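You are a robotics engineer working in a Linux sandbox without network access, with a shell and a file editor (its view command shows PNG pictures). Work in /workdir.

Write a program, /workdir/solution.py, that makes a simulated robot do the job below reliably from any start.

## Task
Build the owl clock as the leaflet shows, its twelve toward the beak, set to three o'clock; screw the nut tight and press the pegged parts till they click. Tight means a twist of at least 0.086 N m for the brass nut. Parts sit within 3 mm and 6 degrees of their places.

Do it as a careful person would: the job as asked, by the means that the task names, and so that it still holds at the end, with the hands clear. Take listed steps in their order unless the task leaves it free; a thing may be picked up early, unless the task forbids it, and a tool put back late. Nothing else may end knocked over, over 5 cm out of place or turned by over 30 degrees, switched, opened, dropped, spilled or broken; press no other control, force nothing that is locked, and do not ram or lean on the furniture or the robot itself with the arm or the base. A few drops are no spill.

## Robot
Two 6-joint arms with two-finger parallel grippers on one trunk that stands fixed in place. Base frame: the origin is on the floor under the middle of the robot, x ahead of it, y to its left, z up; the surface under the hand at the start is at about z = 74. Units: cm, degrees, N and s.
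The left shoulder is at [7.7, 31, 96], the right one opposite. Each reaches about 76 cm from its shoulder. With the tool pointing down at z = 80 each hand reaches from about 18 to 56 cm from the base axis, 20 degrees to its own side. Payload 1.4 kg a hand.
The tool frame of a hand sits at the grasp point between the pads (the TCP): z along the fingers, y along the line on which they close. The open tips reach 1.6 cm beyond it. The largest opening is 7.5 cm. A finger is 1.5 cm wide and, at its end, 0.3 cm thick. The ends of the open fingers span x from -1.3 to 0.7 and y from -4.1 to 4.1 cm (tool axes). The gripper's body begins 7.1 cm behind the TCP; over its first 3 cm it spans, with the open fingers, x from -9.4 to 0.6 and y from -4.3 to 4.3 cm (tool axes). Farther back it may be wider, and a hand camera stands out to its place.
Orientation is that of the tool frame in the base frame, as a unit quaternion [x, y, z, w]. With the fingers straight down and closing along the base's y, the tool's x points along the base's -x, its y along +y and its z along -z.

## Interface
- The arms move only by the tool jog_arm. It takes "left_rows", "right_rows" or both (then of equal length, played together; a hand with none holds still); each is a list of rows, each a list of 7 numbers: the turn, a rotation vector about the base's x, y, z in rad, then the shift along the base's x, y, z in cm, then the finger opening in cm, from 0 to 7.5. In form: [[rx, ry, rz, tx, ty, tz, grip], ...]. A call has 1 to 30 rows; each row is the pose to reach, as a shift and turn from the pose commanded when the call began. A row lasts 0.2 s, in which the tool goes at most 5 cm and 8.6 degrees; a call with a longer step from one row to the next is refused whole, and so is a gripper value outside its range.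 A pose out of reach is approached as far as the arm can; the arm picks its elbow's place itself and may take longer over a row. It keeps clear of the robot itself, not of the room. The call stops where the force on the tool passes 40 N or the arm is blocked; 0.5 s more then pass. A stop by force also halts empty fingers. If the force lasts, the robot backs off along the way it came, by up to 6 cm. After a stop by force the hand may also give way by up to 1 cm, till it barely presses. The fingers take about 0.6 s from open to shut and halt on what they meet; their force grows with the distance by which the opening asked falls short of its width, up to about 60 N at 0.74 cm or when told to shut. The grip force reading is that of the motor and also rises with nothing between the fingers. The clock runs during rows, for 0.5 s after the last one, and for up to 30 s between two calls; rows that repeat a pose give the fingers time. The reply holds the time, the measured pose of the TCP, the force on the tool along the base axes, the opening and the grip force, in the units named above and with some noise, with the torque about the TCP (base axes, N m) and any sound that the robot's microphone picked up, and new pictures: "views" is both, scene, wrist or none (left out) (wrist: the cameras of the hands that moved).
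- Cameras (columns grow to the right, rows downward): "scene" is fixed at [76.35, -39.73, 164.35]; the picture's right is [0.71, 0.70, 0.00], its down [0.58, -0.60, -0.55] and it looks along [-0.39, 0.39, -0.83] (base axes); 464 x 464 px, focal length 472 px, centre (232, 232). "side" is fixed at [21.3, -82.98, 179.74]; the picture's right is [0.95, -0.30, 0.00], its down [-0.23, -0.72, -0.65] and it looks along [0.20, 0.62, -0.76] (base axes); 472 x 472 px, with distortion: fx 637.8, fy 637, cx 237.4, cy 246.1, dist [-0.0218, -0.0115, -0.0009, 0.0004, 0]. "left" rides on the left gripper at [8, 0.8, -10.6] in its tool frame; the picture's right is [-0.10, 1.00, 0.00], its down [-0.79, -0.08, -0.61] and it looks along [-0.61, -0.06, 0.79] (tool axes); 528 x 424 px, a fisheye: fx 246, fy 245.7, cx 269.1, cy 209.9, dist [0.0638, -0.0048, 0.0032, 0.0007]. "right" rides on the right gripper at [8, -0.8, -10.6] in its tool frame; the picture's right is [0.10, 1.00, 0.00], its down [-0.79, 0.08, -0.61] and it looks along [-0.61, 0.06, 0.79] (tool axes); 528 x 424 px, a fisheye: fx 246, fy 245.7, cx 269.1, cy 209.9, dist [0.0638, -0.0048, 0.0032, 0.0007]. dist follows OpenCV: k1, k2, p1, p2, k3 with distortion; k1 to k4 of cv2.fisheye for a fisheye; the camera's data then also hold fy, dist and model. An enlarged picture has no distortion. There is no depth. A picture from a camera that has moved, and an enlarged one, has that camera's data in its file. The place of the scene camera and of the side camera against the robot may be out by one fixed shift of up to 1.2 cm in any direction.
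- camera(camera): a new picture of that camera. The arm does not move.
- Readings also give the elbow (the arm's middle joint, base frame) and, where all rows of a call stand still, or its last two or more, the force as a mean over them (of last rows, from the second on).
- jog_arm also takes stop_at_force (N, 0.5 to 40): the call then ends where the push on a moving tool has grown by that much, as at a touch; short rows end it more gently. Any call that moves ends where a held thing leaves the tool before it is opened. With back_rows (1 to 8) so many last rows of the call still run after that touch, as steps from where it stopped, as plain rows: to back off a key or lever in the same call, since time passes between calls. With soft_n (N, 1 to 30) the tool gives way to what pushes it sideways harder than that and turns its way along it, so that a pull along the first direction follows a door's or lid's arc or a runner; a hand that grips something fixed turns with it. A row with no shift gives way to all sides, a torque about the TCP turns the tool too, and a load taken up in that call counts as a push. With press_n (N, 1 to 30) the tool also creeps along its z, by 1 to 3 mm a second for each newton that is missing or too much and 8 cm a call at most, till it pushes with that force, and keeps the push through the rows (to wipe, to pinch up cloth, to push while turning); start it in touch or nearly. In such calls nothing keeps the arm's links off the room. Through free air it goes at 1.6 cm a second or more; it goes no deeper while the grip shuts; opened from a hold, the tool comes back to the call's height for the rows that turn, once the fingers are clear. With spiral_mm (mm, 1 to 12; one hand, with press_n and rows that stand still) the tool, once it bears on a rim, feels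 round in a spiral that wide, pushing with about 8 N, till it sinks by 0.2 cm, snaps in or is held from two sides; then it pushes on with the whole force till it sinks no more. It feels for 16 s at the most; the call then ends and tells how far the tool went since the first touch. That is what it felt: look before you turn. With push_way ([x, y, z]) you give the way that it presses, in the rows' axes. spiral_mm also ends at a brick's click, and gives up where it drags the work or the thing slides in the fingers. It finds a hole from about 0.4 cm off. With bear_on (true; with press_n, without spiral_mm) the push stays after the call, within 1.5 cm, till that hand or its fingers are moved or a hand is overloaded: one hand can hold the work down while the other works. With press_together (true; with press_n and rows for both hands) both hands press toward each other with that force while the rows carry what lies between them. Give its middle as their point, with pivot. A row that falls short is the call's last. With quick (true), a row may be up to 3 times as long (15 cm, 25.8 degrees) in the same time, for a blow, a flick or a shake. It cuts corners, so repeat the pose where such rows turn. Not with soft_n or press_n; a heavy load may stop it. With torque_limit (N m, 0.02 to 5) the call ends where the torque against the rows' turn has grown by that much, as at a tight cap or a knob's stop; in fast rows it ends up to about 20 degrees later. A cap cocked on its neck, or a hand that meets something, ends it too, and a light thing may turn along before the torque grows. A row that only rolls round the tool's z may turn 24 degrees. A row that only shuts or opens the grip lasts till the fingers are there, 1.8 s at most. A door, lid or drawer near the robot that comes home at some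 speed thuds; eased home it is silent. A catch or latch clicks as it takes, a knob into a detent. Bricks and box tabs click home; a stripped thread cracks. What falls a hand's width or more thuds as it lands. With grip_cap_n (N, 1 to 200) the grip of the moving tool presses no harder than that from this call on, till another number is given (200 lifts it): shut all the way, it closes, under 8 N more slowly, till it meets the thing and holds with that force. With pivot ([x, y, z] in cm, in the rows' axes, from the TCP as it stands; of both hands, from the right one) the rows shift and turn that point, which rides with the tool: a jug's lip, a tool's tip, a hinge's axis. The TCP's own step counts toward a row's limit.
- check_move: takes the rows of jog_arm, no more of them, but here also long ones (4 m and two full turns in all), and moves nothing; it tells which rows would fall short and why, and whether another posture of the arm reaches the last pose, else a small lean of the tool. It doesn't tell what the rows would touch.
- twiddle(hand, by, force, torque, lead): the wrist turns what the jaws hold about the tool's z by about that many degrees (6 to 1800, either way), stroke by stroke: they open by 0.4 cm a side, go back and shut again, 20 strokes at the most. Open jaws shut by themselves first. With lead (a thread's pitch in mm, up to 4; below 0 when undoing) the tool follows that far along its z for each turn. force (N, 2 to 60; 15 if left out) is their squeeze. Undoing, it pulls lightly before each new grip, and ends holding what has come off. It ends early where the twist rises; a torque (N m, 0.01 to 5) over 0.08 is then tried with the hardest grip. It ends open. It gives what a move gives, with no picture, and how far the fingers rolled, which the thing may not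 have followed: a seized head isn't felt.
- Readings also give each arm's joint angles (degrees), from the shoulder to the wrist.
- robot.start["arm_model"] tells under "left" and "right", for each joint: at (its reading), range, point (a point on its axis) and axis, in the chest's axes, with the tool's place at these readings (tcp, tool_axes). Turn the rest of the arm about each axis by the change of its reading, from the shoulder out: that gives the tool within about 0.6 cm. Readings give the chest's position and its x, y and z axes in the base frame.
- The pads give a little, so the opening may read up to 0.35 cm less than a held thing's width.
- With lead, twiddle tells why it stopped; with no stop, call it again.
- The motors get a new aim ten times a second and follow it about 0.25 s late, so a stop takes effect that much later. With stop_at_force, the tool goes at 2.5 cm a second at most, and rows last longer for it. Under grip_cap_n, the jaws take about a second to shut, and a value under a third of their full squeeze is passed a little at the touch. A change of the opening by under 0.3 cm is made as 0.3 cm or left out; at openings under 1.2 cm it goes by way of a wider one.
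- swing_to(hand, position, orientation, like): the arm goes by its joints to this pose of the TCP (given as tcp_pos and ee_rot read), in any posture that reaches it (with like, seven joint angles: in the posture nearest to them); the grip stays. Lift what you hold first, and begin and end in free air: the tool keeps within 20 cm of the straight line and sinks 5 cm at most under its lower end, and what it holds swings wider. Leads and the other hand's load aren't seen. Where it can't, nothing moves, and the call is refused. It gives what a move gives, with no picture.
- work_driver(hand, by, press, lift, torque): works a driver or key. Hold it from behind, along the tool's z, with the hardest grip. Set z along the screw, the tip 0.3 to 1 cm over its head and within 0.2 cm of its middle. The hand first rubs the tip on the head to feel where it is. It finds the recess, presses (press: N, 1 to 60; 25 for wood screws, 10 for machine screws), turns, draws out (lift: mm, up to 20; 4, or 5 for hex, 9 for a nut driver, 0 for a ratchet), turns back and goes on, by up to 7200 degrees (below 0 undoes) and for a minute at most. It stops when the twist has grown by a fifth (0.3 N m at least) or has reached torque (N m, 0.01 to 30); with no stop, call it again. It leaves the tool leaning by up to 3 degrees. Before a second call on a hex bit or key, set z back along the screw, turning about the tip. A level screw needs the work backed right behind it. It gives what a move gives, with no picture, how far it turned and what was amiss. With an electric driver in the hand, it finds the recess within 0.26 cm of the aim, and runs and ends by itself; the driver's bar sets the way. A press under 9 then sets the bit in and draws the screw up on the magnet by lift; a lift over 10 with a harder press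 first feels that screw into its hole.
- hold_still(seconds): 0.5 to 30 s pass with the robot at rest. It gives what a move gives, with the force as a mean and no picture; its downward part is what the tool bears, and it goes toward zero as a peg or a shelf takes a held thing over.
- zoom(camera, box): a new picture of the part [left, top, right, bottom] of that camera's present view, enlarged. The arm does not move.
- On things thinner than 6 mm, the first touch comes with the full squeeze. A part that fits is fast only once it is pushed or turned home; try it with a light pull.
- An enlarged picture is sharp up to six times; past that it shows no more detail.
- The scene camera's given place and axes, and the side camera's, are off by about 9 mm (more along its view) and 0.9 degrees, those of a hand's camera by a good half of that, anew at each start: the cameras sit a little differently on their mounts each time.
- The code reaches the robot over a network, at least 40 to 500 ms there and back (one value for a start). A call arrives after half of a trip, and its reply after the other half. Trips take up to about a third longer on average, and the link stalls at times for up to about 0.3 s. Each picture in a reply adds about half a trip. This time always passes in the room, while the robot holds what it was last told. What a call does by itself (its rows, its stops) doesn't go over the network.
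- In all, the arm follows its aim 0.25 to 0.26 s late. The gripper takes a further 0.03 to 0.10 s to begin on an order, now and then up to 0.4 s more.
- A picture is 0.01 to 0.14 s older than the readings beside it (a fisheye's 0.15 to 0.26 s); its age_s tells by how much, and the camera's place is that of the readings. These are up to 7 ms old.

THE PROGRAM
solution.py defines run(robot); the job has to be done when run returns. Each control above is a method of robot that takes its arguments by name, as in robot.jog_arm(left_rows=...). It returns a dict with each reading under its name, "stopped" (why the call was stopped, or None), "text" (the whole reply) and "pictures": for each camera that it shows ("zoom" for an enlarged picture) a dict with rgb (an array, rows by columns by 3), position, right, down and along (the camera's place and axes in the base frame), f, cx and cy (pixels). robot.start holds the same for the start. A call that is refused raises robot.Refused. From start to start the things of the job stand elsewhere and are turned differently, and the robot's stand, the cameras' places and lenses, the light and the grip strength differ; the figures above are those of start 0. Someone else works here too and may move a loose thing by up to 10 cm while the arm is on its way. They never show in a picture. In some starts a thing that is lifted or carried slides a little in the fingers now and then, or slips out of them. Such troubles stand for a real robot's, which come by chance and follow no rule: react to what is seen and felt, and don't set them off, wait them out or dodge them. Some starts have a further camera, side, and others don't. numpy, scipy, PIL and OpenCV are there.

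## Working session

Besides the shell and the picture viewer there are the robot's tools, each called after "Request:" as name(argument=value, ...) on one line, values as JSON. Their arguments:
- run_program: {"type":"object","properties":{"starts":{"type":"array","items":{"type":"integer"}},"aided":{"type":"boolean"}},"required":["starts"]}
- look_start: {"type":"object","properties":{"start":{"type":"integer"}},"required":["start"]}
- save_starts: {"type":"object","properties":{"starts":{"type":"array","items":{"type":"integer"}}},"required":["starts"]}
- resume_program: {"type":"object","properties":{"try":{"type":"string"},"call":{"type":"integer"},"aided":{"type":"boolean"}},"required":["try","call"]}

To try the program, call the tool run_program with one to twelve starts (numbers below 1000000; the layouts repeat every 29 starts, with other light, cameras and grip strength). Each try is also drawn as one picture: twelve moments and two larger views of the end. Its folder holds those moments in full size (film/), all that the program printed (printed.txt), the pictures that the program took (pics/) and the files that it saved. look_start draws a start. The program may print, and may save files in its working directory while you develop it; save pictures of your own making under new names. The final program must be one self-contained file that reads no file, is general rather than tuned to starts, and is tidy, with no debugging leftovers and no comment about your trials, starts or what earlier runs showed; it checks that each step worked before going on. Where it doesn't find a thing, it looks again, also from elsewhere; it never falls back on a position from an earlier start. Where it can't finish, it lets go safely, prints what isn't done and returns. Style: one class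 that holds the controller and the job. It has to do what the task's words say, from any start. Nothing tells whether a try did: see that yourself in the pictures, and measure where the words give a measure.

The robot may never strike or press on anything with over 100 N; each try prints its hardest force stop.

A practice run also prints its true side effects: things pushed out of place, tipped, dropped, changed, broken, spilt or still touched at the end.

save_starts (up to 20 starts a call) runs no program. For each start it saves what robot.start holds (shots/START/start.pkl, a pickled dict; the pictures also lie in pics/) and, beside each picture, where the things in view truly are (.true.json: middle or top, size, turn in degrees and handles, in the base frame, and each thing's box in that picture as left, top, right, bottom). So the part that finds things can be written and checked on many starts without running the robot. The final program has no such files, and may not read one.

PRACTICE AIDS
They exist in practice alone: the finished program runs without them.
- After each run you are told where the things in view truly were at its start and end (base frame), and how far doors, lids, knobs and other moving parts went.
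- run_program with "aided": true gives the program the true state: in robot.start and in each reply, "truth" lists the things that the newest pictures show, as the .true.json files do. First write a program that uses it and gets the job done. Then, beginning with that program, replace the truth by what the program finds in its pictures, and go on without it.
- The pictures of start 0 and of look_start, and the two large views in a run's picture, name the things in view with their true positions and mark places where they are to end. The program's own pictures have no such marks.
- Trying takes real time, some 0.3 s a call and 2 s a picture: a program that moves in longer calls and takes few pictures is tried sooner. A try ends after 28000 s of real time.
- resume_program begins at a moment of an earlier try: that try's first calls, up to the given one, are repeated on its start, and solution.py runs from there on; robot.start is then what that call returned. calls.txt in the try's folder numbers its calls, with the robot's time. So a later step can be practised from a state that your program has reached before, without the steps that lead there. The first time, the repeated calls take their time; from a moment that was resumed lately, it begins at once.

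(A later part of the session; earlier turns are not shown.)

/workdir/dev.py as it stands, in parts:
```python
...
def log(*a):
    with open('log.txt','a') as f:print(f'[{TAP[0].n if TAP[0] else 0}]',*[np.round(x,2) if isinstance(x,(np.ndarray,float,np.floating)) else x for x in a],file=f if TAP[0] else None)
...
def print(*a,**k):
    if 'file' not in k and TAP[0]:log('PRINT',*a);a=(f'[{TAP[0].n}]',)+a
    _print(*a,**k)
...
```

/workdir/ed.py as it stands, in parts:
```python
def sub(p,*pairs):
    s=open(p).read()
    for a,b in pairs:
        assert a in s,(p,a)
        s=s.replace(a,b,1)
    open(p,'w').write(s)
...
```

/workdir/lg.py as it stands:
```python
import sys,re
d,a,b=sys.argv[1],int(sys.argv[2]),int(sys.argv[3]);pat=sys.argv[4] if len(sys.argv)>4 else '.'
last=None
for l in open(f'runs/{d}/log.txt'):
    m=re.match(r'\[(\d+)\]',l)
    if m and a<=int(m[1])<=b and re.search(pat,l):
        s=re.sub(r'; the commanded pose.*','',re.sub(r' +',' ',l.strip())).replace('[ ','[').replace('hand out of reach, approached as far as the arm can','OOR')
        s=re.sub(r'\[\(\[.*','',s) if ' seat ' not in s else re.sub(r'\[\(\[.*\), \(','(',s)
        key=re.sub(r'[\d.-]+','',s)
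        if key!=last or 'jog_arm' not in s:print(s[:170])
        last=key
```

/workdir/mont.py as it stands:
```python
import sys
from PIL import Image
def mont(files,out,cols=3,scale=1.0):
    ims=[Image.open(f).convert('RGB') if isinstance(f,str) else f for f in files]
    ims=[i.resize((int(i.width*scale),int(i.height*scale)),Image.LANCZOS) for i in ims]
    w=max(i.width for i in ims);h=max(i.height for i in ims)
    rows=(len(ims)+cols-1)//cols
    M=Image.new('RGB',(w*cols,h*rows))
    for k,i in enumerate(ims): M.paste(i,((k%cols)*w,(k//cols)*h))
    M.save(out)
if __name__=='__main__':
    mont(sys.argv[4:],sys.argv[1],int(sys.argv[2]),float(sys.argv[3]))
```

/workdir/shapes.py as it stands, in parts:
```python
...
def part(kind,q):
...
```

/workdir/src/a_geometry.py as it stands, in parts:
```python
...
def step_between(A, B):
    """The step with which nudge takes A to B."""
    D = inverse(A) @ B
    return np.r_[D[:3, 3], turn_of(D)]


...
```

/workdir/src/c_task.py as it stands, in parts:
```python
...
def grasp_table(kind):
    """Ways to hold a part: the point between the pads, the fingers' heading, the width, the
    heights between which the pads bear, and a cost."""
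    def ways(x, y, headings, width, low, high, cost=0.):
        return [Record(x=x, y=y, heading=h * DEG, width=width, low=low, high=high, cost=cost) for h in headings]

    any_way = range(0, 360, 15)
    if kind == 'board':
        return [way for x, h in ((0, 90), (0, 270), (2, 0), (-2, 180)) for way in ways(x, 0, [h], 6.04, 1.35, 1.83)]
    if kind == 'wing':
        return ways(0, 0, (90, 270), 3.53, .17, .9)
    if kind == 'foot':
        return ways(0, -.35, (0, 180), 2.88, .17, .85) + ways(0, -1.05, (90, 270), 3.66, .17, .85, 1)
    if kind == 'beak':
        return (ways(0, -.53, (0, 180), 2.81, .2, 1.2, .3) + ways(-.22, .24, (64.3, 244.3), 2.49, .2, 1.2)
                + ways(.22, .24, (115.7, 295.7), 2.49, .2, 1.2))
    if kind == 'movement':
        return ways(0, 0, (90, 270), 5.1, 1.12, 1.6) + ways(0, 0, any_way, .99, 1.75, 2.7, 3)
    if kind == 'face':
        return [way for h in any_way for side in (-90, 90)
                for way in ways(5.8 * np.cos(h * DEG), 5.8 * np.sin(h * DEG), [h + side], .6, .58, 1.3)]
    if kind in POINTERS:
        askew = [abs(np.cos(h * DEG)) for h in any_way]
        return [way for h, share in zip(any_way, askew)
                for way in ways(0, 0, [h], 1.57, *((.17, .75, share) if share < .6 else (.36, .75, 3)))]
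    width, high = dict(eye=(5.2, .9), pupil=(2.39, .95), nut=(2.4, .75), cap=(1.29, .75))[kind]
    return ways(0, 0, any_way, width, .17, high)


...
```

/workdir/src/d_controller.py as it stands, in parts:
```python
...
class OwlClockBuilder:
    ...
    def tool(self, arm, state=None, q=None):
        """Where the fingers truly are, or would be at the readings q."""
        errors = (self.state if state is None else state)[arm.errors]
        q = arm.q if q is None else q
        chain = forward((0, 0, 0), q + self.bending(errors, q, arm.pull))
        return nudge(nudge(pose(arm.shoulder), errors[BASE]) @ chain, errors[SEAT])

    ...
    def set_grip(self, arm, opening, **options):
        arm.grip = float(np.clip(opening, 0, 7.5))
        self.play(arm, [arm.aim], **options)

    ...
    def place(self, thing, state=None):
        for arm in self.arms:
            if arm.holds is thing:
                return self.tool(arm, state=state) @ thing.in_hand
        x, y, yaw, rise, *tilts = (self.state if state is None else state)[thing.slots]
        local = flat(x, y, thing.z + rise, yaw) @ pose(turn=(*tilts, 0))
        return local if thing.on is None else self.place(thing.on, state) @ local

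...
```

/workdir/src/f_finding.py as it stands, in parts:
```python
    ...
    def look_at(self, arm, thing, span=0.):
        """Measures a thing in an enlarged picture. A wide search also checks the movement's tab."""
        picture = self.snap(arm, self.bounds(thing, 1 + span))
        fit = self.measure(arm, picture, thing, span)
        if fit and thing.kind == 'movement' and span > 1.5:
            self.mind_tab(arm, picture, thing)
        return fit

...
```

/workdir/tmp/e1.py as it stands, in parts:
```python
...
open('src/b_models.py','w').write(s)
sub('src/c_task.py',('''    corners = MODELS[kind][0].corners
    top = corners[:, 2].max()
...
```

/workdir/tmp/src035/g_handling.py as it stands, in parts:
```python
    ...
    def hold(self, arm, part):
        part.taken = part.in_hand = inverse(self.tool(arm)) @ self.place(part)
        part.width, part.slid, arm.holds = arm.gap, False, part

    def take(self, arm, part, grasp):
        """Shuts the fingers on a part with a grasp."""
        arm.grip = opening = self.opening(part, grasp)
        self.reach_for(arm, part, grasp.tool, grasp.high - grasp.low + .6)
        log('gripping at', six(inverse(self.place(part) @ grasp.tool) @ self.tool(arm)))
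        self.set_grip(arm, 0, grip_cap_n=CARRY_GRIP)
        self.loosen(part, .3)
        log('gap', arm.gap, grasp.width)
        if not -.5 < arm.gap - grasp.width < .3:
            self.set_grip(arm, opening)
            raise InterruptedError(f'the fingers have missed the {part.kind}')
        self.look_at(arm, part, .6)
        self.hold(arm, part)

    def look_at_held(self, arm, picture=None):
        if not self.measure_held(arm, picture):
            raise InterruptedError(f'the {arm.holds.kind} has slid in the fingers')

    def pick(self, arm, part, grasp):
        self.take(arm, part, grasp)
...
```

```bash
cd /workdir; python lg.py 036_start35 470 660 | cut -c1-140 | head -64; echo; python lg.py 036_start30 300 330 | cut -c1-140; echo; python lg.py 036_start34 470 610 | cut -c1-140
```

```text
[475] dip pupil 1 2 [-0.05 0.05] 0 0.11
[483] dip pupil 2 3 [-0.05 -0.05] 0 0.12
[490] dip pupil 3 2 [0.16 0.06] 0 0.13
[497] dip pupil 4 1 [-0.2 0.01] 0 0.43
[499] push 5 [-8.4 4. 9.1] 78.07
[500] push 9 [-2.5 1.2 12.4] 78.01
[501] push 13 [-6.7 3.7 16.8] 77.91
[502] push 17 [2.6 0. 21.1] 77.75
[503] push 21 [1. -1. 24.] 77.53
[504] push 25 [2.1 0.7 28. ] 77.05
[506] SLID pupil [0.08 -0.01 0.56 -0.58 -1.69 0. ] 0.0 0.64
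[507] on peg? pupil (0.88, 139) 0.2 0.05 0.3
[507] PRINT Setback: the pupil has not gone onto its peg.
[518] blob [32.21 -17.88] 5.8 True pupil 0.9 True [74.] [32.28 -17.97 73.85 0.19 0.07 -0. ]
[518] plan pupil left 16.0 2.69 [32.24 -17.9 -0. ] False
[524] gripping at [0.03 -0.2 -0.02 -0.08 -0.1 0.13]
[525] gap 2.24 2.39
[528] lifted [-0.12 0.21 0.06 0.21 0.14 0.16] [-0.12 0.2 0.06 0.45 0.31 0.16] [(0.76, 42)]
[537] dip pupil 0 1 [-0.08 0.05] 0 0.1
[544] dip pupil 1 2 [0.04 -0.02] 0 0.05
[548] dip pupil 2 0 [0.1 0.03] 0 0.65
[550] push 5 [3.5 -0.2 8.5] 77.9
[551] push 9 [-1.1 0.7 12.6] 77.76
[552] jog_arm None | heard: snap
[552] push 13 [1.4 -0.7 17.3] 77.61
[557] seat pupil 0.87 [0.01 0.05 0.08 -0.26 -0.11 0. ] 0.03 ([-3.53, 11.46, 2.1, 33.0], 0)]
[557] DONE 8 pupil 
[557] CHECKPOINT step8
[557] plan movement left 8.0 3.09 [42. 34.74 90.11] False
[560] tab [12.41 0.63 1.11 2. ]
[565] gripping at [0.05 0.14 0.09 -0.12 -0.22 0.11]
[566] gap 5.1 0.99
[567] PRINT Setback: the fingers have missed the movement.
[567] plan movement left 8.0 3.09 [42.01 34.75 90.39] False
[569] tab [12.12 0.56 2.2 2. ]
[573] gripping at [0. -0.01 0.03 0.04 -0.03 0.08]
[574] gap 5.1 0.99
[575] PRINT Setback: the fingers have missed the movement.
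[575] plan movement left 8.0 3.09 [41.68 34.79 90.57] False
[577] tab [18.73 0.64 2. 0.57]
[577] PRINT Setback: the movement lies a little elsewhere.
[577] plan movement left 8.0 3.09 [41.4 35.34 105.93] False
[579] tab [12.84 0.55 0.54 2. ]
[584] gripping at [0.09 0.16 0.11 -0.12 0.06 -0.03]
[585] gap 0.75 0.99
[588] lifted [-0.78 0.44 0.05 0.02 0.09 -5.21] [-0.79 0.45 0.07 -0.37 -0.52 -5.35] [(0.35, 78)]
[599] dip movement 0 2 [-0.01 -0.06] 0 0.07
[607] dip movement 1 3 [-0.09 0. ] 0 0.05
[613] dip movement 2 1 [0.04 0.04] 0 0.07
[619] dip movement 3 1 [0.17 0.04] 0 0.1
[627] dip movement 4 3 [-0.22 -0.05] 0 0.09
[634] dip movement 5 2 [-0.04 0.13] 0 0.07
[641] dip movement 6 2 [0.03 -0.12] 0 0.05
[647] dip movement 7 1 [-0.21 0.02] 0 0.09
[652] jog_arm stopped in row 7 (left hand): the held thing left the tool
[652] PRINT Setback: the movement has left the fingers.
[656] blob [44.07 7.99] 43.1 True movement 0.91 False [75.2] [43.09 8.57 75.76 -0.14 -0.05 -106.95]
[656] tab [6.45 4.76 5.66 0.68]
[656] plan movement left 8.0 0.09 [43.1 8.55 -107.08] False
[659] tab [9.24 6.38 5.97 0.68]

[306] dip eye 0 1 [0.04 -0.03] 0 0.29
[310] SLID eye [0.4 -0. -0.15 -0.04 -9.83 0.04] 0.26 0.83
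[310] re-aim [0.67 -0. 0.15 0.09 -9.42 0.15]
[316] dip eye 1 1 [-0. 0.02] 0 0.32
[317] slid [-0.48 0.08 -1.48]
[318] slid [-1.12 0.34 -1.55]
[320] on peg? eye (0.93, 140) 1.37 -0.08 1.05
[320] PRINT Setback: the eye has not gone onto its peg.
[330] blob [54.24 -4.4 ] 21.2 True eye 0.99 True [74.] [54.09 -4.21 73.94 -0.17 -0.07 -0. ]
[330] plan eye left 32.0 7.31 [54.05 -4.18 -0. ] False

[473] plan movement left 8.0 0.09 [48.22 53.85 -159.86] False
[476] tab [10.21 0.53 0.48 0.37]
[484] gripping at [0.05 -0.02 0.2 -0.05 0.22 -0.03]
[485] gap 5.13 5.1
[488] lifted [0. -0.11 0.2 0.28 -0.07 -0.04] [0. -0.09 0.17 -0.53 -0.17 -0.02] [(0.93, 197)]
[499] dip movement 0 3 [-0.03 -0. ] 0 0.04
[505] dip movement 1 1 [0.08 0.02] 0 0.12
[511] dip movement 2 1 [-0.11 0.08] 0 0.05
[516] dip movement 3 0 [-0.13 -0.1 ] 0 0.09
[521] dip movement 4 0 [0.02 -0.11] 0 0.07
[527] dip movement 5 1 [0.09 0.05] 0 0.07
[534] dip movement 6 2 [-0.11 0.04] 0 0.05
[539] dip movement 7 0 [0.17 -0.09] 0 0.09
[546] dip movement 8 2 [-0.21 -0.07] 0 0.07
[552] dip movement 9 1 [0.05 0.2 ] 0 0.04
[558] dip movement 10 1 [-0.28 0.12] 0 0.08
[563] dip movement 11 0 [0.27 0.09] 0 0.05
[563] PRINT Setback: the movement does not find its peg.
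[574] blob [46.09 5.62] 34.4 True movement 0.81 True [74.] [45.97 5.72 73.93 0.18 0.71 -130.04]
[574] tab [2. 0.46 0.34 14.17]
[574] plan movement left 0.0 0.25 [45.94 5.74 139.97] False
[576] tab [12.92 0.53 0.56 0.7 ]
[581] gripping at [-0.05 -0.09 0.01 -0.02 0.06 -0.06]
[582] gap 5.13 5.1
[585] lifted [0.01 -0.13 0.18 0.11 0.19 -0.07] [0. -0.13 0.18 -0.28 0.06 -0.13] [(0.95, 194)]
[593] dip movement 0 0 [0.02 0. ] 0 0.51
[595] push 5 [3.2 0.2 8.9] 77.73
[596] push 9 [-3.3 1.2 13.5] 77.69
[597] push 13 [1.3 -0.2 16.9] 77.66
[598] jog_arm None | heard: snap
[598] push 17 [3.6 0.4 21.1] 77.55
[603] seat movement 0.87 [0.01 -0.02 0.14 -0.16 0.1 -0.17] -0.0 [([0.06, -0.05, 1.2, 0.0], 0)]
[603] DONE 9 movement 
[603] CHECKPOINT step9
[603] plan face left 8.0 0.09 [43.3 43.2 -74.25] False
[609] gripping at [0.11 -0.1 0.13 -0.14 0.24 -0.12]
[610] gap 0.62 0.6
```

```bash
cd /workdir; cat > t26.py <<'EOF'
import re,glob,sys,numpy as np,collections
D=collections.defaultdict(list);L=collections.defaultdict(list);M=[]
num=lambda s:[float(x) for x in re.findall(r'-?\d+\.?\d*',s)]
for f in sorted(sum((glob.glob(f'runs/{r}_*/log.txt') for r in sys.argv[1:]),[])):
    last=None;kind=None
    for l in open(f):
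        w=l.split()
        if len(w)<2:continue
        if w[1]=='plan':kind=w[2];lean=w[4]
        if w[1]=='gap':gap=w[2:4]
        if w[1]=='lifted':v=num(l.split('lifted')[1]);L[kind].append(np.hypot(v[6],v[7]))
        if w[1]=='dip':
            if w[3]=='0':D[w[2]].append(0);(w[2]=='movement') and M.append([f[5:16],gap[1],0])
            if D[w[2]]:D[w[2]][-1]+=1
            if w[2]=='movement':M[-1][2]+=1
for k in D:print(k,' '.join(map(str,D[k])),'| offset',np.percentile(L[k],[50,90,100]).round(2))
print([(m[1],m[2]) for m in M])
EOF
python t26.py 036; python t26.py 034 030 | tail -1; grep -E "^\[(49[0-9]|50[0-5]|59[0-3])\] (mark|look)" runs/036_start34/notes.txt | cut -c1-220; ls runs/036_start34/fits | grep -E "^0(48[5-9]|49|59[0-3]).*jpg" | tr '\n' ' '
```

```text
wing 1 1 1 2 1 1 1 1 1 1 1 1 1 1 1 1 | offset [0.09 0.26 0.29]
foot 1 1 2 1 1 1 1 1 1 1 1 1 1 1 1 | offset [0.08 0.17 0.31]
beak 1 1 1 2 1 2 1 | offset [0.07 0.12 0.13]
eye 2 1 1 2 1 1 1 1 1 1 1 2 1 1 1 | offset [0.11 0.26 0.51]
pupil 1 1 1 1 1 5 3 1 1 1 1 1 1 2 1 | offset [0.1  0.17 0.3 ]
movement 1 12 1 8 1 1 1 2 1 | offset [0.09 0.25 0.91]
face 1 1 1 1 1 1 1 | offset [0.13 0.18 0.24]
nut 1 1 1 1 1 1 1 | offset [0.04 0.14 0.16]
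hour 1 1 1 1 2 1 1 | offset [0.15 0.22 0.34]
minute 1 5 2 5 1 2 1 | offset [0.06 0.11 0.13]
cap 2 6 1 1 6 1 1 | offset [0.08 0.15 0.23]
[('5.1', 1), ('5.1', 12), ('5.1', 1), ('0.99', 8), ('5.1', 1), ('5.1', 1), ('5.1', 1), ('5.1', 2), ('5.1', 1)]
[491] mark board (0.88, 28) [ 0.01 -0.03 -0.02  0.02  0.    0.06] [38.16 20.58 -1.59  0.    0.    0.  ] [0. 0. 0.]
[491] look [(0.86, 184), (0.87, 185), (0.88, 28)] [-0.01  0.03 -0.01 -0.25 -0.05 -0.02]
[494] mark board (0.93, 37) [-0.03  0.01 -0.01  0.03  0.    0.06] [38.16 20.58 -1.59  0.    0.    0.  ] [0. 0. 0.]
[494] look [(0.36, 72), (0.37, 75), (0.93, 37)] [-0.01 -0.01 -0.01 -0.38 -0.05 -0.03]
[502] mark board (0.88, 38) [-0.05 -0.   -0.01  0.03  0.    0.07] [38.16 20.59 -1.59  0.    0.    0.  ] [0. 0. 0.]
[502] look [(0.88, 188), (0.86, 185), (0.88, 38)] [ 0.01  0.02 -0.04 -1.01 -0.17 -0.03]
[592] mark board (0.91, 40) [-0.04  0.    0.   -0.    0.    0.01] [38.16 20.58 -1.59  0.    0.    0.  ] [0. 0. 0.]
[592] look [(0.84, 171), (0.88, 183), (0.91, 40)] [-0.01 -0.   -0.02 -0.67 -0.04  0.24]
0486_movement.jpg 0488_movement.jpg 0490_board.jpg 0491_board.jpg 0491_movement.jpg 0493_board.jpg 0494_board.jpg 0494_movement.jpg 0591_board.jpg 0592_board.jpg 0592_movement.jpg Traceback (most recent call last):
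  File "/workdir/t26.py", line 13, in <module>
    if w[3]=='0':D[w[2]].append(0);(w[2]=='movement') and M.append([f[5:16],gap[1],0])
                                                                            ^^^
NameError: name 'gap' is not defined. Did you mean: 'map'?
```

```bash
cd /workdir; python mont.py tmp/m.png 4 0.8 runs/036_start34/fits/{0486_movement,0491_movement,0490_board,0493_board,0582_movement,0592_movement,0591_board,0574_movement}.jpg 2>&1 | tail -1; ls runs/036_start34/fits | grep -E "^05(7|8).*jpg" | tr '\n' ' '
```

```text
FileNotFoundError: [Errno 2] No such file or directory: 'runs/036_start34/fits/0582_movement.jpg'
0571_movement.jpg 0573_board.jpg 0574_movement.jpg 0576_movement.jpg 0578_movement.jpg 0583_movement.jpg 0585_movement.jpg 0588_board.jpg 0589_board.jpg 0589_movement.jpg 
```

```bash
cd /workdir; python mont.py tmp/m.png 4 0.8 runs/036_start34/fits/{0486_movement,0491_movement,0491_board,0493_board,0583_movement,0592_movement,0592_board,0591_board}.jpg
```

```text
(no output)
```

View /workdir/tmp/m.png

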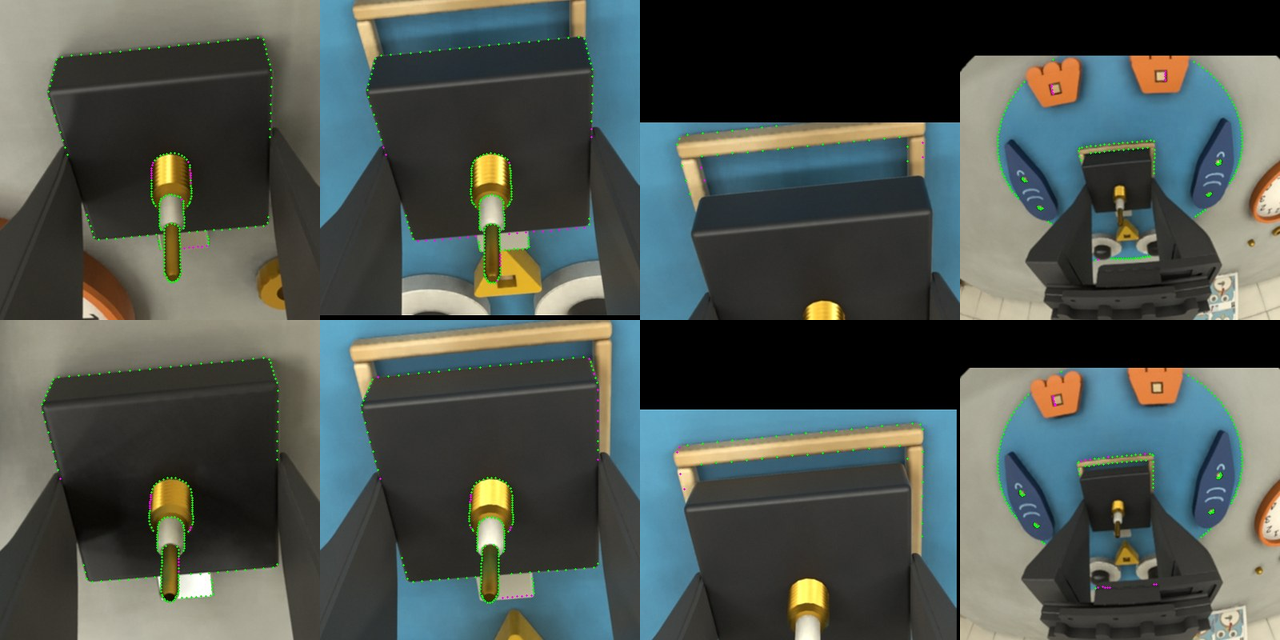

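```bash
cd /workdir; grep -E "^\[(49[0-9]|50[0-9]|51[0-9]|59[0-3])\] approach" runs/036_start34/notes.txt | cut -c1-120 | tail -12; python lg.py 036_start34 455 500 | cut -c1-150; grep -E "dip (minute|cap)" runs/036_*/log.txt | awk -F'runs/036_start|/log.txt:' '{print $2,$3}' | sed -E 's/ +/ /g' | awk '{printf "%s%s", ($1!=p||$4!=k?"\n"$1" "$4": ":" | "), substr($0,index($0,$6)+2); p=$1;k=$4}' | sed -E 's/[a-z]+ [0-9]+ [0-9]+ \[/[/g; s/\] 0 /]/g; s/\| [^[]*\[/| [/g' | cut -c1-220
```

```text
[492] approach [-0.05 -0.43 -0.17 -0.05 -0.21 -0.28] [-0.09  0.04]
[495] approach [ 0.27 -0.2   0.06 -0.02  0.22  0.22] [0.05 0.11]
[496] approach [ 0.01 -0.   -0.14 -0.12  0.05 -0.09] [-0.12  0.02]
[497] approach [ 0.01  0.07 -0.16  0.18  0.   -0.08] [-0. -0.]
[500] approach [-0.1  -0.08 -0.11  0.09 -0.07 -0.02] [-0.03 -0.04]
[503] approach [ 0.06 -0.07  0.17 -0.15  0.1   0.27] [0.02 0.02]
[506] approach [ 0.1  -0.11  0.04  0.05 -0.08  0.04] [0.07 0.07]
[509] approach [ 0.16 -0.01 -0.24  0.25  0.1   0.14] [0.   0.08]
[512] approach [-0.02  0.03 -0.07  0.04 -0.06 -0.19] [-0.02 -0.  ]
[517] approach [-0.11 -0.01  0.01 -0.01 -0.08 -0.13] [-0.01 -0.05]
[590] approach [ 0.03 -0.21 -0.21  0.33 -0.12 -0.1 ] [0.05 0.03]
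[455] surprise movement 37.45 0.73 163 [0.3 0.1 -0.05 -0.28 -0.2 0.08]
[462] gripping at [0.18 -0.15 0.14 0.09 0.09 -0. ]
[463] gap 5.1 5.1
[466] lifted [0.02 -0.05 0.22 -0.15 -0.11 -0.21] [0. -0.05 0.22 -0.5 -0.16 -0.47] [(0.42, 90)]
[473] plan movement left 8.0 0.09 [48.22 53.85 -159.86] False
[476] tab [10.21 0.53 0.48 0.37]
[484] gripping at [0.05 -0.02 0.2 -0.05 0.22 -0.03]
[485] gap 5.13 5.1
[488] lifted [0. -0.11 0.2 0.28 -0.07 -0.04] [0. -0.09 0.17 -0.53 -0.17 -0.02] [(0.93, 197)]
[499] dip movement 0 3 [-0.03 -0. ] 0 0.04

30 minute: [0. 0.02]0.57
30 cap: [-0.07 -0.01]0.02 | [786] dip [ 0.04 -0.03]0.36
34 minute: [-0.01 0.04]0.06 | [846] dip [-0.14 -0.03]0.06 | [0.09 0.01]0.06 | [-0.04 -0.05]0.06 | [-0.1 0.11]0.65
34 cap: [-0.07 0. ]0.03 | [0.07 0. ]0.06 | [-0.06 -0.04]0.03 | [916] dip [-0.03 0.12]0.03 | [-0.01 0.01]0.04 | [-0.14 0.08]0.48
35 minute: [-0.11 -0.02]0.04 | [ 0.08 -0.02]0.58
35 cap: 0 [-0.05 -0.01]0.43
37 minute:  dip [0.03 0.02]-0.07 | [-0.08 -0.03]-0.07 | [785] dip [-0.11 -0.01]-0.08 | [ 0.09 -0. ]-0.07 | [-0.03 0.06]0.58
37 cap: ] dip [ 0.01 -0.03]0.43
40 minute: [-0.01 -0.04]0.48
40 cap: [-0.02 0.03]0.03 | [ 0.07 -0.02]0.06 | [772] dip [-0.06 -0.04]0.05 | [-0.16 -0.02]0.04 | [0.01 0.09]0.06 | [-0.13 0.11]0.5
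41 minute: [-0.08 0.01]0.02 | [0.06 0.01]0.8
41 cap: ] dip [ 0.03 -0.03]0.41
42 minute: [0.02 0.01]0.62
42 cap: 0 [-0.03 0.02]0.45
```

```bash
cd /workdir; python - <<'EOF'
import sys; sys.path.insert(0,'/workdir')
from ed import *
sub('src/c_task.py',("ways(0, 0, any_way, .99, 1.75, 2.7, 3)","ways(0, 0, any_way, .99, 1.95, 2.7, 4.5)"))
sub('src/g_handling.py',('''        log('gap', arm.gap, grasp.width)
        if not -.5 < arm.gap - grasp.width < .3:
            self.set_grip(arm, opening)
            raise InterruptedError(f'the fingers have missed the {part.kind}')
        self.look_at(arm, part, .6)
        self.hold(arm, part)
''','''        self.look_at(arm, part, .6)
        aside = step_between(self.tool(arm), self.place(part) @ grasp.tool)[0]
        log('gap', arm.gap, grasp.width, aside)
        if not -.5 < arm.gap - grasp.width < .3 or abs(aside) > .65:
            self.set_grip(arm, opening)
            raise InterruptedError(f'the fingers have missed the {part.kind}')
        self.hold(arm, part)
'''))
EOF
python build.py; cp devdrop.py solution.py
```

```text
unused globals []
lines 2210 long []
```

Request:
run_program(starts=[43,60,62,67], aided=true)

```text
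start 43: the program ran to its end; ended at 2616 s after 1144 calls; force stops 0; side effects: none; picture: runs/038_start43/film.png
truly, at the start (base frame, cm): owl board middle [39.0, 10.0, 75.4], turned -90.0 degrees; clock face middle [44.2, 30.7, 74.7], turned 2.0 degrees; eye disc middle [40.9, -11.0, 74.4], turned 149.0 degrees; eye disc middle [38.0, -20.3, 74.4], turned 133.0 degrees; clock movement middle [30.7, 35.9, 76.6], turned 113.0 degrees; brass nut middle [42.6, 47.3, 74.4], turned -133.0 degrees; hour hand middle [34.8, 47.4, 74.4], turned 73.0 degrees; minute hand middle [57.4, 43.0, 74.4], turned -28.0 degrees; centre cap middle [33.8, 28.2, 74.5], turned -65.0 degrees; owl wing middle [35.1, -36.9, 74.4], turned 26.0 degrees; owl pupil middle [48.8, -15.5, 74.7], turned -116.0 degrees; owl foot middle [24.8, -11.1, 74.5], turned 108.0 degrees; owl wing middle [58.1, -12.7, 74.4], turned -177.0 degrees; owl pupil middle [58.8, -23.9, 74.7], turned 15.0 degrees; owl foot middle [33.4, -8.0, 74.5], turned 173.0 degrees; owl beak middle [30.5, -27.4, 74.6], turned 123.0 degrees
truly, at the end (base frame, cm): owl board middle [38.9, 10.0, 75.4], turned -90.0 degrees; clock face middle [44.2, 30.7, 74.7], turned 2.0 degrees; eye disc middle [46.5, 6.5, 75.7], turned 179.0 degrees; eye disc middle [46.4, 13.6, 75.7], turned -99.0 degrees; clock movement middle [37.2, 25.1, 77.1], turned -84.0 degrees; brass nut middle [42.6, 47.3, 74.4], turned -133.0 degrees; hour hand middle [34.8, 47.4, 74.4], turned 73.0 degrees; minute hand middle [57.4, 43.0, 74.4], turned -28.0 degrees; centre cap middle [33.8, 28.2, 74.5], turned -65.0 degrees; owl wing middle [34.9, 1.2, 75.7], turned -90.0 degrees; owl pupil middle [46.5, 6.4, 76.8], turned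 59.0 degrees; owl foot middle [21.7, 18.5, 74.5], turned 108.0 degrees; owl wing middle [34.9, 18.8, 75.7], turned -90.0 degrees; owl pupil middle [46.5, 13.6, 76.8], turned -58.0 degrees; owl foot middle [26.5, 6.6, 75.7], turned -89.0 degrees; owl beak middle [35.0, -3.3, 75.4], turned 161.0 degrees
re it was.
[488] Setback: the beak is not where it was.
[506] Setback: the beak is not where it was.
[514] Setback: the beak is not where it was.
[532] Setback: the beak is not where it was.
[544] Setback: the beak is not where it was.
[559] Setback: the beak is not where it was.
[577] Setback: the beak is not where it was.
[589] Setback: the beak is not where it was.
[604] Setback: the beak is not where it was.
[622] Setback: the beak is not where it was.
[633] Setback: the beak is not where it was.
[648] Setback: the beak is not where it was.
[663] Setback: the beak is not where it was.
[681] Setback: the beak is not where it was.
[692] Setback: the beak is not where it was.
[710] Setback: the beak is not where it was.
[711] GAVE UP beak the beak cannot be put in its place [([35.7, -3.8, 75.4], 166.0, 90)]
[723] Setback: the eye has left the fingers.
[790] Setback: the eye has slid in the fingers.
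[792] Setback: the eye has left the fingers.
[799] Setback: the eye is not where it was.
[861] Setback: the pupil has left the fingers.
[972] Setback: the pupil has left the fingers.
[1037] Setback: the movement has left the fingers.
[1043] Setback: the movement is not where it was.
[1049] Setback: the movement is not where it was.
[1055] Setback: the movement is not where it was.
[1061] Setback: the movement is not where it was.
[1067] Setback: the movement is not where it was.
[1073] Setback: the movement is not where it was.
[1079] Setback: the movement is not where it was.
[1085] Setback: the movement is not where it was.
[1091] Setback: the movement is not where it was.
[1097] Setback: the movement is not where it was.
[1103] Setback: the movement is not where it was.
[1109] Setback: the movement is not where it was.
[1115] Setback: the movement is not where it was.
[1121] Setback: the movement is not where it was.
[1127] Setback: the movement is not where it was.
[1133] Setback: the movement is not where it was.
[1139] Setback: the movement lies a little elsewhere.
[1141] Setback: the movement is not where it was.
[1142] GAVE UP movement the movement cannot be put in its place [([37.2, 25.1, 77.1], -84.0, 14)]
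[1142] Giving up: the movement cannot be put in its place. Not done: foot, beak, movement, face, nut, hour, minute, cap.
[1144] END {'wing': [[1.2, 0.0], [1.2, 0.0]], 'foot': [[1.2, 1.0]], 'beak': [], 'eye': [[1.2, -91.0], [1.2, -9.0]], 'pupil': [[2.1, 149.0], [2.1, 32.0]], 'movement': [], 'face': [], 'nut': [], 'hour': [], 'minute': [], 'cap': []}

start 60: the program ran to its end; ended at 3493 s after 1514 calls; force stops 4, the hardest at 41 N; side effects: none; picture: runs/038_start60/film.png
truly, at the start (base frame, cm): owl board middle [44.6, 10.7, 75.4], turned -90.0 degrees; clock face middle [46.5, 35.2, 74.7], turned -169.0 degrees; eye disc middle [53.2, -16.5, 74.4], turned 174.0 degrees; eye disc middle [46.2, -40.2, 74.4], turned -65.0 degrees; clock movement middle [33.9, 38.2, 76.6], turned 6.0 degrees; brass nut middle [54.5, 57.1, 74.4], turned 178.0 degrees; hour hand middle [24.6, 33.9, 74.4], turned 145.0 degrees; minute hand middle [34.4, 50.6, 74.4], turned 57.0 degrees; centre cap middle [64.2, 32.6, 74.5], turned -149.0 degrees; owl wing middle [31.7, -9.6, 74.4], turned 10.0 degrees; owl pupil middle [39.1, -10.3, 74.7], turned 116.0 degrees; owl foot middle [25.6, -7.4, 74.5], turned -96.0 degrees; owl wing middle [45.0, -19.6, 74.4], turned 26.0 degrees; owl pupil middle [29.7, -18.5, 74.7], turned 135.0 degrees; owl foot middle [46.5, -30.8, 74.5], turned -92.0 degrees; owl beak middle [36.1, -23.9, 74.6], turned 16.0 degrees
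truly, at the end (base frame, cm): owl board middle [44.6, 10.8, 75.4], turned -91.0 degrees; clock face middle [42.8, 11.0, 79.6], turned -117.0 degrees; eye disc middle [52.0, 7.1, 75.7], turned -106.0 degrees; eye disc middle [52.2, 14.3, 75.7], turned 161.0 degrees; clock movement middle [41.3, 10.8, 77.8], turned -91.0 degrees; brass nut middle [54.5, 57.1, 74.4], turned 178.0 degrees; hour hand middle [24.6, 33.9, 74.4], turned 145.0 degrees; minute hand middle [34.4, 50.6, 74.4], turned 57.0 degrees; centre cap middle [64.2, 32.6, 74.5], turned -149.0 degrees; owl wing middle [40.6, 19.6, 75.6], turned 90.0 degrees; owl pupil middle [52.2, 14.3, 76.8], turned -61.0 degrees; owl foot middle [25.6, -7.4, 74.5], turned -96.0 degrees; owl wing middle [45.0, -19.6, 74.4], turned 26.0 degrees; owl pupil middle [52.1, 7.1, 76.8], turned 120.0 degrees; owl foot middle [32.2, 14.4, 75.6], turned 89.0 degrees; owl beak middle [41.0, 4.2, 75.9], turned -170.0 degrees
etback: the wing has left the fingers.
[243] GAVE UP wing the wing does not go home [([40.5, 2.0, 75.7], 90.0, 180), ([45.0, -19.6, 74.4], 26.0, 0)]
[255] Setback: the wing has left the fingers.
[260] Setback: the wing is not where it was.
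[394] GAVE UP wing the wing does not go home [([40.6, 19.6, 75.7], 89.0, 180), ([45.0, -19.6, 74.4], 26.0, 0)]
[410] Setback: the foot has left the fingers.
[549] GAVE UP foot the foot does not go home [([25.6, -7.4, 74.5], -96.0, 0), ([32.1, 7.5, 75.6], 90.0, 180)]
[562] Setback: the foot has left the fingers.
[567] Setback: the foot is not where it was.
[703] GAVE UP foot the foot does not go home [([25.6, -7.4, 74.5], -96.0, 0), ([32.2, 14.4, 75.6], 89.0, 180)]
[737] Setback: the beak has left the fingers.
[744] Setback: the beak is not where it was.
[760] Setback: the beak is not where it was.
[776] Setback: the beak is not where it was.
[792] Setback: the beak is not where it was.
[808] Setback: the beak is not where it was.
[824] Setback: the beak is not where it was.
[840] Setback: the beak is not where it was.
[856] Setback: the beak is not where it was.
[874] Setback: the beak is not where it was.
[905] Setback: the beak is not where it was.
[921] Setback: the beak is not where it was.
[939] Setback: the beak is not where it was.
[972] Setback: the beak is not where it was.
[982] Setback: the beak is not where it was.
[1003] Setback: the beak is not where it was.
[1016] Setback: the beak is not where it was.
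[1032] Setback: the beak is not where it was.
[1048] Setback: the beak is not where it was.
[1049] GAVE UP beak the beak cannot be put in its place [([41.0, 4.2, 75.9], -170.0, 90)]
[1083] Setback: the eye has left the fingers.
[1191] Setback: the eye has left the fingers.
[1262] Setback: the pupil has left the fingers.
[1312] Setback: the toppled pupil is not where it was.
[1329] Setback: the pupil has left the fingers.
[1367] Setback: the pupil has slid in the fingers.
[1420] Setback: the movement has left the fingers.
[1461] Setback: the face has left the fingers.
[1512] GAVE UP face no face is to be seen [([42.8, 11.0, 79.6], -117.0, 39)]
[1512] Giving up: no face is to be seen. Not done: wing, wing, foot, foot, beak, face, nut, hour, minute, cap.
[1514] END {'wing': [[1.2, -179.0]], 'foot': [[1.2, 180.0]], 'beak': [[0.1, -79.0]], 'eye': [[1.2, -15.0], [1.2, -108.0]], 'pupil': [[2.1, 30.0], [2.1, -149.0]], 'movement': [[1.2, 0.0]], 'face': [[-0.3, -26.0]], 'nut': [], 'hour': [], 'minute': [], 'cap': []}

start 62: the program ran to its end; ended at 2222 s after 1162 calls; force stops 1, the hardest at 40 N; side effects: none; picture: runs/038_start62/film.png
truly, at the start (base frame, cm): owl board middle [57.4, 9.4, 75.4], turned 1.0 degrees; clock face middle [57.7, 41.2, 74.7], turned -102.0 degrees; eye disc middle [58.2, -37.5, 74.4], turned 53.0 degrees; eye disc middle [41.3, -15.4, 74.4], turned 40.0 degrees; clock movement middle [39.5, 60.3, 76.6], turned -166.0 degrees; brass nut middle [45.3, 37.1, 74.4], turned -137.0 degrees; hour hand middle [39.2, 40.3, 74.4], turned 57.0 degrees; minute hand middle [54.6, 27.4, 74.4], turned -81.0 degrees; centre cap middle [42.2, 23.6, 74.5], turned -87.0 degrees; owl wing middle [67.9, -27.7, 74.4], turned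 27.0 degrees; owl pupil middle [61.4, -13.6, 74.7], turned 146.0 degrees; owl foot middle [39.2, -30.9, 74.5], turned 99.0 degrees; owl wing middle [52.5, -12.5, 74.4], turned 107.0 degrees; owl pupil middle [41.7, -25.6, 74.7], turned 70.0 degrees; owl foot middle [55.6, -29.7, 74.5], turned 67.0 degrees; owl beak middle [33.2, -29.8, 74.6], turned -30.0 degrees
truly, at the end (base frame, cm): owl board middle [36.4, -0.2, 76.0], turned -1.0 degrees; clock face middle [57.7, 41.2, 74.7], turned -102.0 degrees; eye disc middle [32.8, 7.4, 75.9], turned 159.0 degrees; eye disc middle [40.1, 7.4, 75.9], turned 141.0 degrees; clock movement middle [48.6, 22.7, 76.6], turned 1.0 degrees; brass nut middle [45.3, 37.1, 74.4], turned -137.0 degrees; hour hand middle [39.2, 40.3, 74.4], turned 57.0 degrees; minute hand middle [54.6, 27.4, 74.4], turned -81.0 degrees; centre cap middle [45.3, 24.0, 74.5], turned -111.0 degrees; owl wing middle [27.6, -4.1, 76.4], turned -1.0 degrees; owl pupil middle [61.4, -13.6, 74.7], turned 146.0 degrees; owl foot middle [41.1, -10.1, 74.5], turned 80.0 degrees; owl wing middle [45.2, -4.3, 76.4], turned -1.0 degrees; owl pupil middle [40.1, 7.4, 77.1], turned 144.0 degrees; owl foot middle [39.7, -12.6, 76.7], turned -1.0 degrees; owl beak middle [32.5, 0.2, 76.4], turned -6.0 degrees
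ack: the beak is not where it was.
[541] Setback: the beak is not where it was.
[554] Setback: the beak is not where it was.
[567] Setback: the beak is not where it was.
[580] Setback: the beak is not where it was.
[593] Setback: the beak is not where it was.
[606] Setback: the beak is not where it was.
[619] Setback: the beak is not where it was.
[632] Setback: the beak is not where it was.
[645] Setback: the beak is not where it was.
[658] Setback: the beak is not where it was.
[671] Setback: the beak is not where it was.
[684] Setback: the beak is not where it was.
[697] Setback: the beak is not where it was.
[710] Setback: the beak is not where it was.
[723] Setback: the beak is not where it was.
[736] Setback: the beak is not where it was.
[737] GAVE UP beak the beak cannot be put in its place [([54.8, 10.7, 75.9], 33.0, 90)]
[748] Setback: the eye has left the fingers.
[767] Setback: the eye has slid in the fingers.
[857] Setback: the eye has left the fingers.
[924] Setback: the pupil has left the fingers.
[943] Setback: the pupil has left the fingers.
[946] Setback: the pupil has left the fingers.
[966] Setback: the pupil has left the fingers.
[969] Setback: the pupil has left the fingers.
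[971] Setback: the pupil has left the fingers.
[973] Setback: the pupil has left the fingers.
[975] Setback: the pupil has left the fingers.
[977] GAVE UP pupil the owl board is not to be seen [([61.4, -13.6, 74.7], 146.0, 0), ([41.8, 4.3, 77.1], 141.0, 2)]
[1026] Setback: the hand was stopped on its way.
[1038] Setback: the fingers have missed the overturned pupil.
[1072] Setback: the pupil has left the fingers.
[1092] Setback: the pupil has left the fingers.
[1095] Setback: the pupil has left the fingers.
[1097] Setback: the pupil has left the fingers.
[1099] Setback: the pupil has left the fingers.
[1101] Setback: the pupil has left the fingers.
[1103] GAVE UP pupil the owl board is not to be seen [([61.4, -13.6, 74.7], 146.0, 0), ([40.1, 7.4, 77.1], 144.0, 2)]
[1115] Setback: the movement has left the fingers.
[1153] GAVE UP movement the owl board is not to be seen [([45.8, 22.4, 95.7], 70.0, 25)]
[1153] Giving up: the owl board is not to be seen. Not done: foot, beak, pupil, pupil, movement, face, nut, hour, minute, cap.
[1162] END {'wing': [[1.8, 0.0], [1.8, 0.0]], 'foot': [[0.0, 81.0], [2.2, 0.0]], 'beak': [[1.7, -5.0]], 'eye': [[1.3, 160.0], [1.3, 142.0]], 'pupil': [[2.3, 145.0]], 'movement': [], 'face': [], 'nut': [], 'hour': [], 'minute': [], 'cap': []}

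start 67: the program ran to its end; ended at 3305 s after 1343 calls; force stops 0; side effects: none; picture: runs/038_start67/film.png
truly, at the start (base frame, cm): owl board middle [41.2, 6.9, 75.4], turned -87.0 degrees; clock face middle [47.4, 54.6, 74.7], turned 62.0 degrees; eye disc middle [33.0, -17.2, 74.4], turned -131.0 degrees; eye disc middle [43.9, -43.6, 74.4], turned -15.0 degrees; clock movement middle [42.6, 27.9, 76.6], turned -115.0 degrees; brass nut middle [29.5, 48.4, 74.4], turned 16.0 degrees; hour hand middle [63.2, 27.3, 74.4], turned 38.0 degrees; minute hand middle [30.7, 25.9, 74.4], turned -82.0 degrees; centre cap middle [36.9, 36.0, 74.5], turned -11.0 degrees; owl wing middle [62.3, 0.1, 74.4], turned 145.0 degrees; owl pupil middle [37.6, -32.7, 74.7], turned 159.0 degrees; owl foot middle [47.4, -21.9, 74.5], turned 101.0 degrees; owl wing middle [69.5, -23.6, 74.4], turned 156.0 degrees; owl pupil middle [49.1, -33.2, 74.7], turned -125.0 degrees; owl foot middle [33.7, -44.5, 74.5], turned 50.0 degrees; owl beak middle [42.6, -31.4, 74.6], turned -59.0 degrees
truly, at the end (base frame, cm): owl board middle [41.2, 6.9, 75.4], turned -87.0 degrees; clock face middle [37.3, 6.6, 77.5], turned -86.0 degrees; eye disc middle [48.9, 3.6, 75.7], turned -96.0 degrees; eye disc middle [48.5, 10.9, 75.7], turned 16.0 degrees; clock movement middle [37.9, 6.7, 77.8], turned -87.0 degrees; brass nut middle [37.8, 36.1, 75.1], turned 40.0 degrees; hour hand middle [63.2, 27.3, 74.4], turned 38.0 degrees; minute hand middle [30.7, 25.9, 74.4], turned -82.0 degrees; owl wing middle [37.6, -2.1, 75.7], turned -87.0 degrees; owl pupil middle [48.5, 10.9, 76.8], turned 75.0 degrees; owl foot middle [29.0, 2.8, 75.7], turned -87.0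 degrees; owl wing middle [36.7, 15.4, 75.7], turned -87.0 degrees; owl pupil middle [48.9, 3.7, 76.8], turned -107.0 degrees; owl foot middle [23.5, 13.1, 74.4], turned -54.0 degrees; owl beak middle [43.9, 8.6, 75.9], turned -135.0 degrees
[144] Setback: the wing has left the fingers.
[225] Setback: the wing has left the fingers.
[273] Setback: the foot has left the fingers.
[322] Setback: the foot has left the fingers.
[371] GAVE UP foot no foot is to be seen [([28.9, 2.8, 75.7], -87.0, 0), ([23.5, 13.1, 74.4], -54.0, 180)]
[401] Setback: the beak has left the fingers.
[413] Setback: the beak is not where it was.
[445] Setback: the beak is not where it was.
[475] Setback: the beak is not where it was.
[485] Setback: the beak is not where it was.
[494] Setback: the beak is not where it was.
[524] Setback: the beak is not where it was.
[534] Setback: the beak is not where it was.
[541] Setback: the beak is not where it was.
[553] Setback: the beak is not where it was.
[585] Setback: the beak is not where it was.
[615] Setback: the beak is not where it was.
[627] Setback: the beak is not where it was.
[657] Setback: the beak is not where it was.
[667] Setback: the beak is not where it was.
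[677] Setback: the beak is not where it was.
[686] Setback: the beak is not where it was.
[716] Setback: the beak is not where it was.
[726] Setback: the beak is not where it was.
[727] GAVE UP beak the beak cannot be put in its place [([44.3, 8.8, 75.9], -139.0, 90)]
[741] Setback: the eye has left the fingers.
[804] Setback: the eye has left the fingers.
[847] Setback: the pupil has left the fingers.
[866] Setback: the pupil has not kept up with the fingertips.
[1021] Setback: the fingers have missed the toppled pupil.
[1031] Setback: the fingers have missed the toppled pupil.
[1062] Setback: the fingers have missed the toppled pupil.
[1158] Setback: the pupil has left the fingers.
[1201] Setback: the movement has left the fingers.
[1250] Setback: the face has left the fingers.
[1292] Setback: the nut has left the fingers.
[1341] GAVE UP nut no nut is to be seen [([37.8, 36.1, 75.1], 40.0, 40)]
[1341] Giving up: no nut is to be seen. Not done: foot, beak, nut, hour, minute, cap.
[1343] END {'wing': [[1.2, 0.0], [1.2, 0.0]], 'foot': [[1.2, 0.0]], 'beak': [[0.1, -48.0]], 'eye': [[1.2, -9.0], [1.2, 103.0]], 'pupil': [[2.1, 162.0], [2.1, -20.0]], 'movement': [[1.2, 0.0]], 'face': [[2.8, 1.0]], 'nut': [], 'hour': [], 'minute': [], 'cap': []}
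```

```bash
cd /workdir; python lg.py 038_start62 905 980 | cut -c1-175 | head -60; python lg.py 038_start62 330 480 'DROP|PRINT|TRUTH|blob|drag' | cut -c1-175 | head -24
```

```text
[908] plan pupil left 24.0 3.61 [37.92 -16. -0.17] False
[916] gripping at [0.06 -0.08 -0.04 0.01 -0. 0.05]
[918] gap 2.29 2.39 -0.12
[920] lifted [0.04 -0.08 0.08 -0.1 -0.08 0.01] [0.05 -0.09 0.07 0.25 0.24 0.01] [(0.96, 49)]
[923] DROP at row 11 of 19
[924] jog_arm None | heard: snap
[924] PRINT Setback: the pupil has left the fingers.
[925] TRUTH pupil 
[928] blob [60.05 14.16] 5.9 True pupil 0.9 True [76.1] [58.66 14.6 76.09 -0.03 0.01 0. ]
[928] plan pupil left 24.0 5.11 [58.65 14.6 0. ] False
[935] gripping at [-0.16 -0.04 0.07 0.08 -0.2 -0.1 ]
[937] gap 2.22 2.39 0.22
[939] lifted [-0.27 0. 0.06 -0.02 0.18 -0.08] [-0.3 0. 0.1 -0.15 -0.98 -0.08] [(0.07, 5)]
[941] board sought None [2.35 -0.15 0. 0. 0. 5.21]
[943] jog_arm stopped in row 9 (left hand): the held thing left the tool
[943] PRINT Setback: the pupil has left the fingers.
[944] board sought None [-6.5 -8.3 0. 0. 0. -2.79]
[944] surprise board 24015.11 0.71 335 [-6.43 -8.15 -0.02 0.01 0.04 -0.63]
[946] PRINT Setback: the pupil has left the fingers.
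[947] TRUTH pupil 
[950] blob [51. 8.68] 5.8 True pupil 0.91 True [76.1] [49.73 9.29 76.05 0.04 0.03 0. ]
[950] plan pupil left 8.0 0.09 [49.7 9.31 0. ] False
[958] gripping at [0.02 0.14 -0.05 -0.45 0.05 -0.02]
[960] gap 2.29 2.39 -0.03
[962] lifted [-0. -0.03 0.02 -0.1 0.34 -0.08] [-0. -0. 0.04 -0.15 0.08 -0.08] [(0.94, 46)]
[964] board sought None [1.39 -0.46 0. 0. 0. 5.53]
[966] jog_arm stopped in row 9 (left hand): the held thing left the tool
[966] PRINT Setback: the pupil has left the fingers.
[967] board sought None [-4.52 -8.38 0. 0. 0. 5.53]
[969] PRINT Setback: the pupil has left the fingers.
[970] board sought None [-4.52 -8.38 0. 0. 0. 5.53]
[971] PRINT Setback: the pupil has left the fingers.
[972] board sought None [-4.14 -8.24 0. 0. 0. 5.53]
[973] PRINT Setback: the pupil has left the fingers.
[975] PRINT Setback: the pupil has left the fingers.
[976] board sought None [-4.37 -8.76 0. 0. 0. 5.53]
[977] PRINT GAVE UP pupil the owl board is not to be seen 
[978] TRUTH pupil 
[467] PRINT GAVE UP foot the foot does not go home 
```

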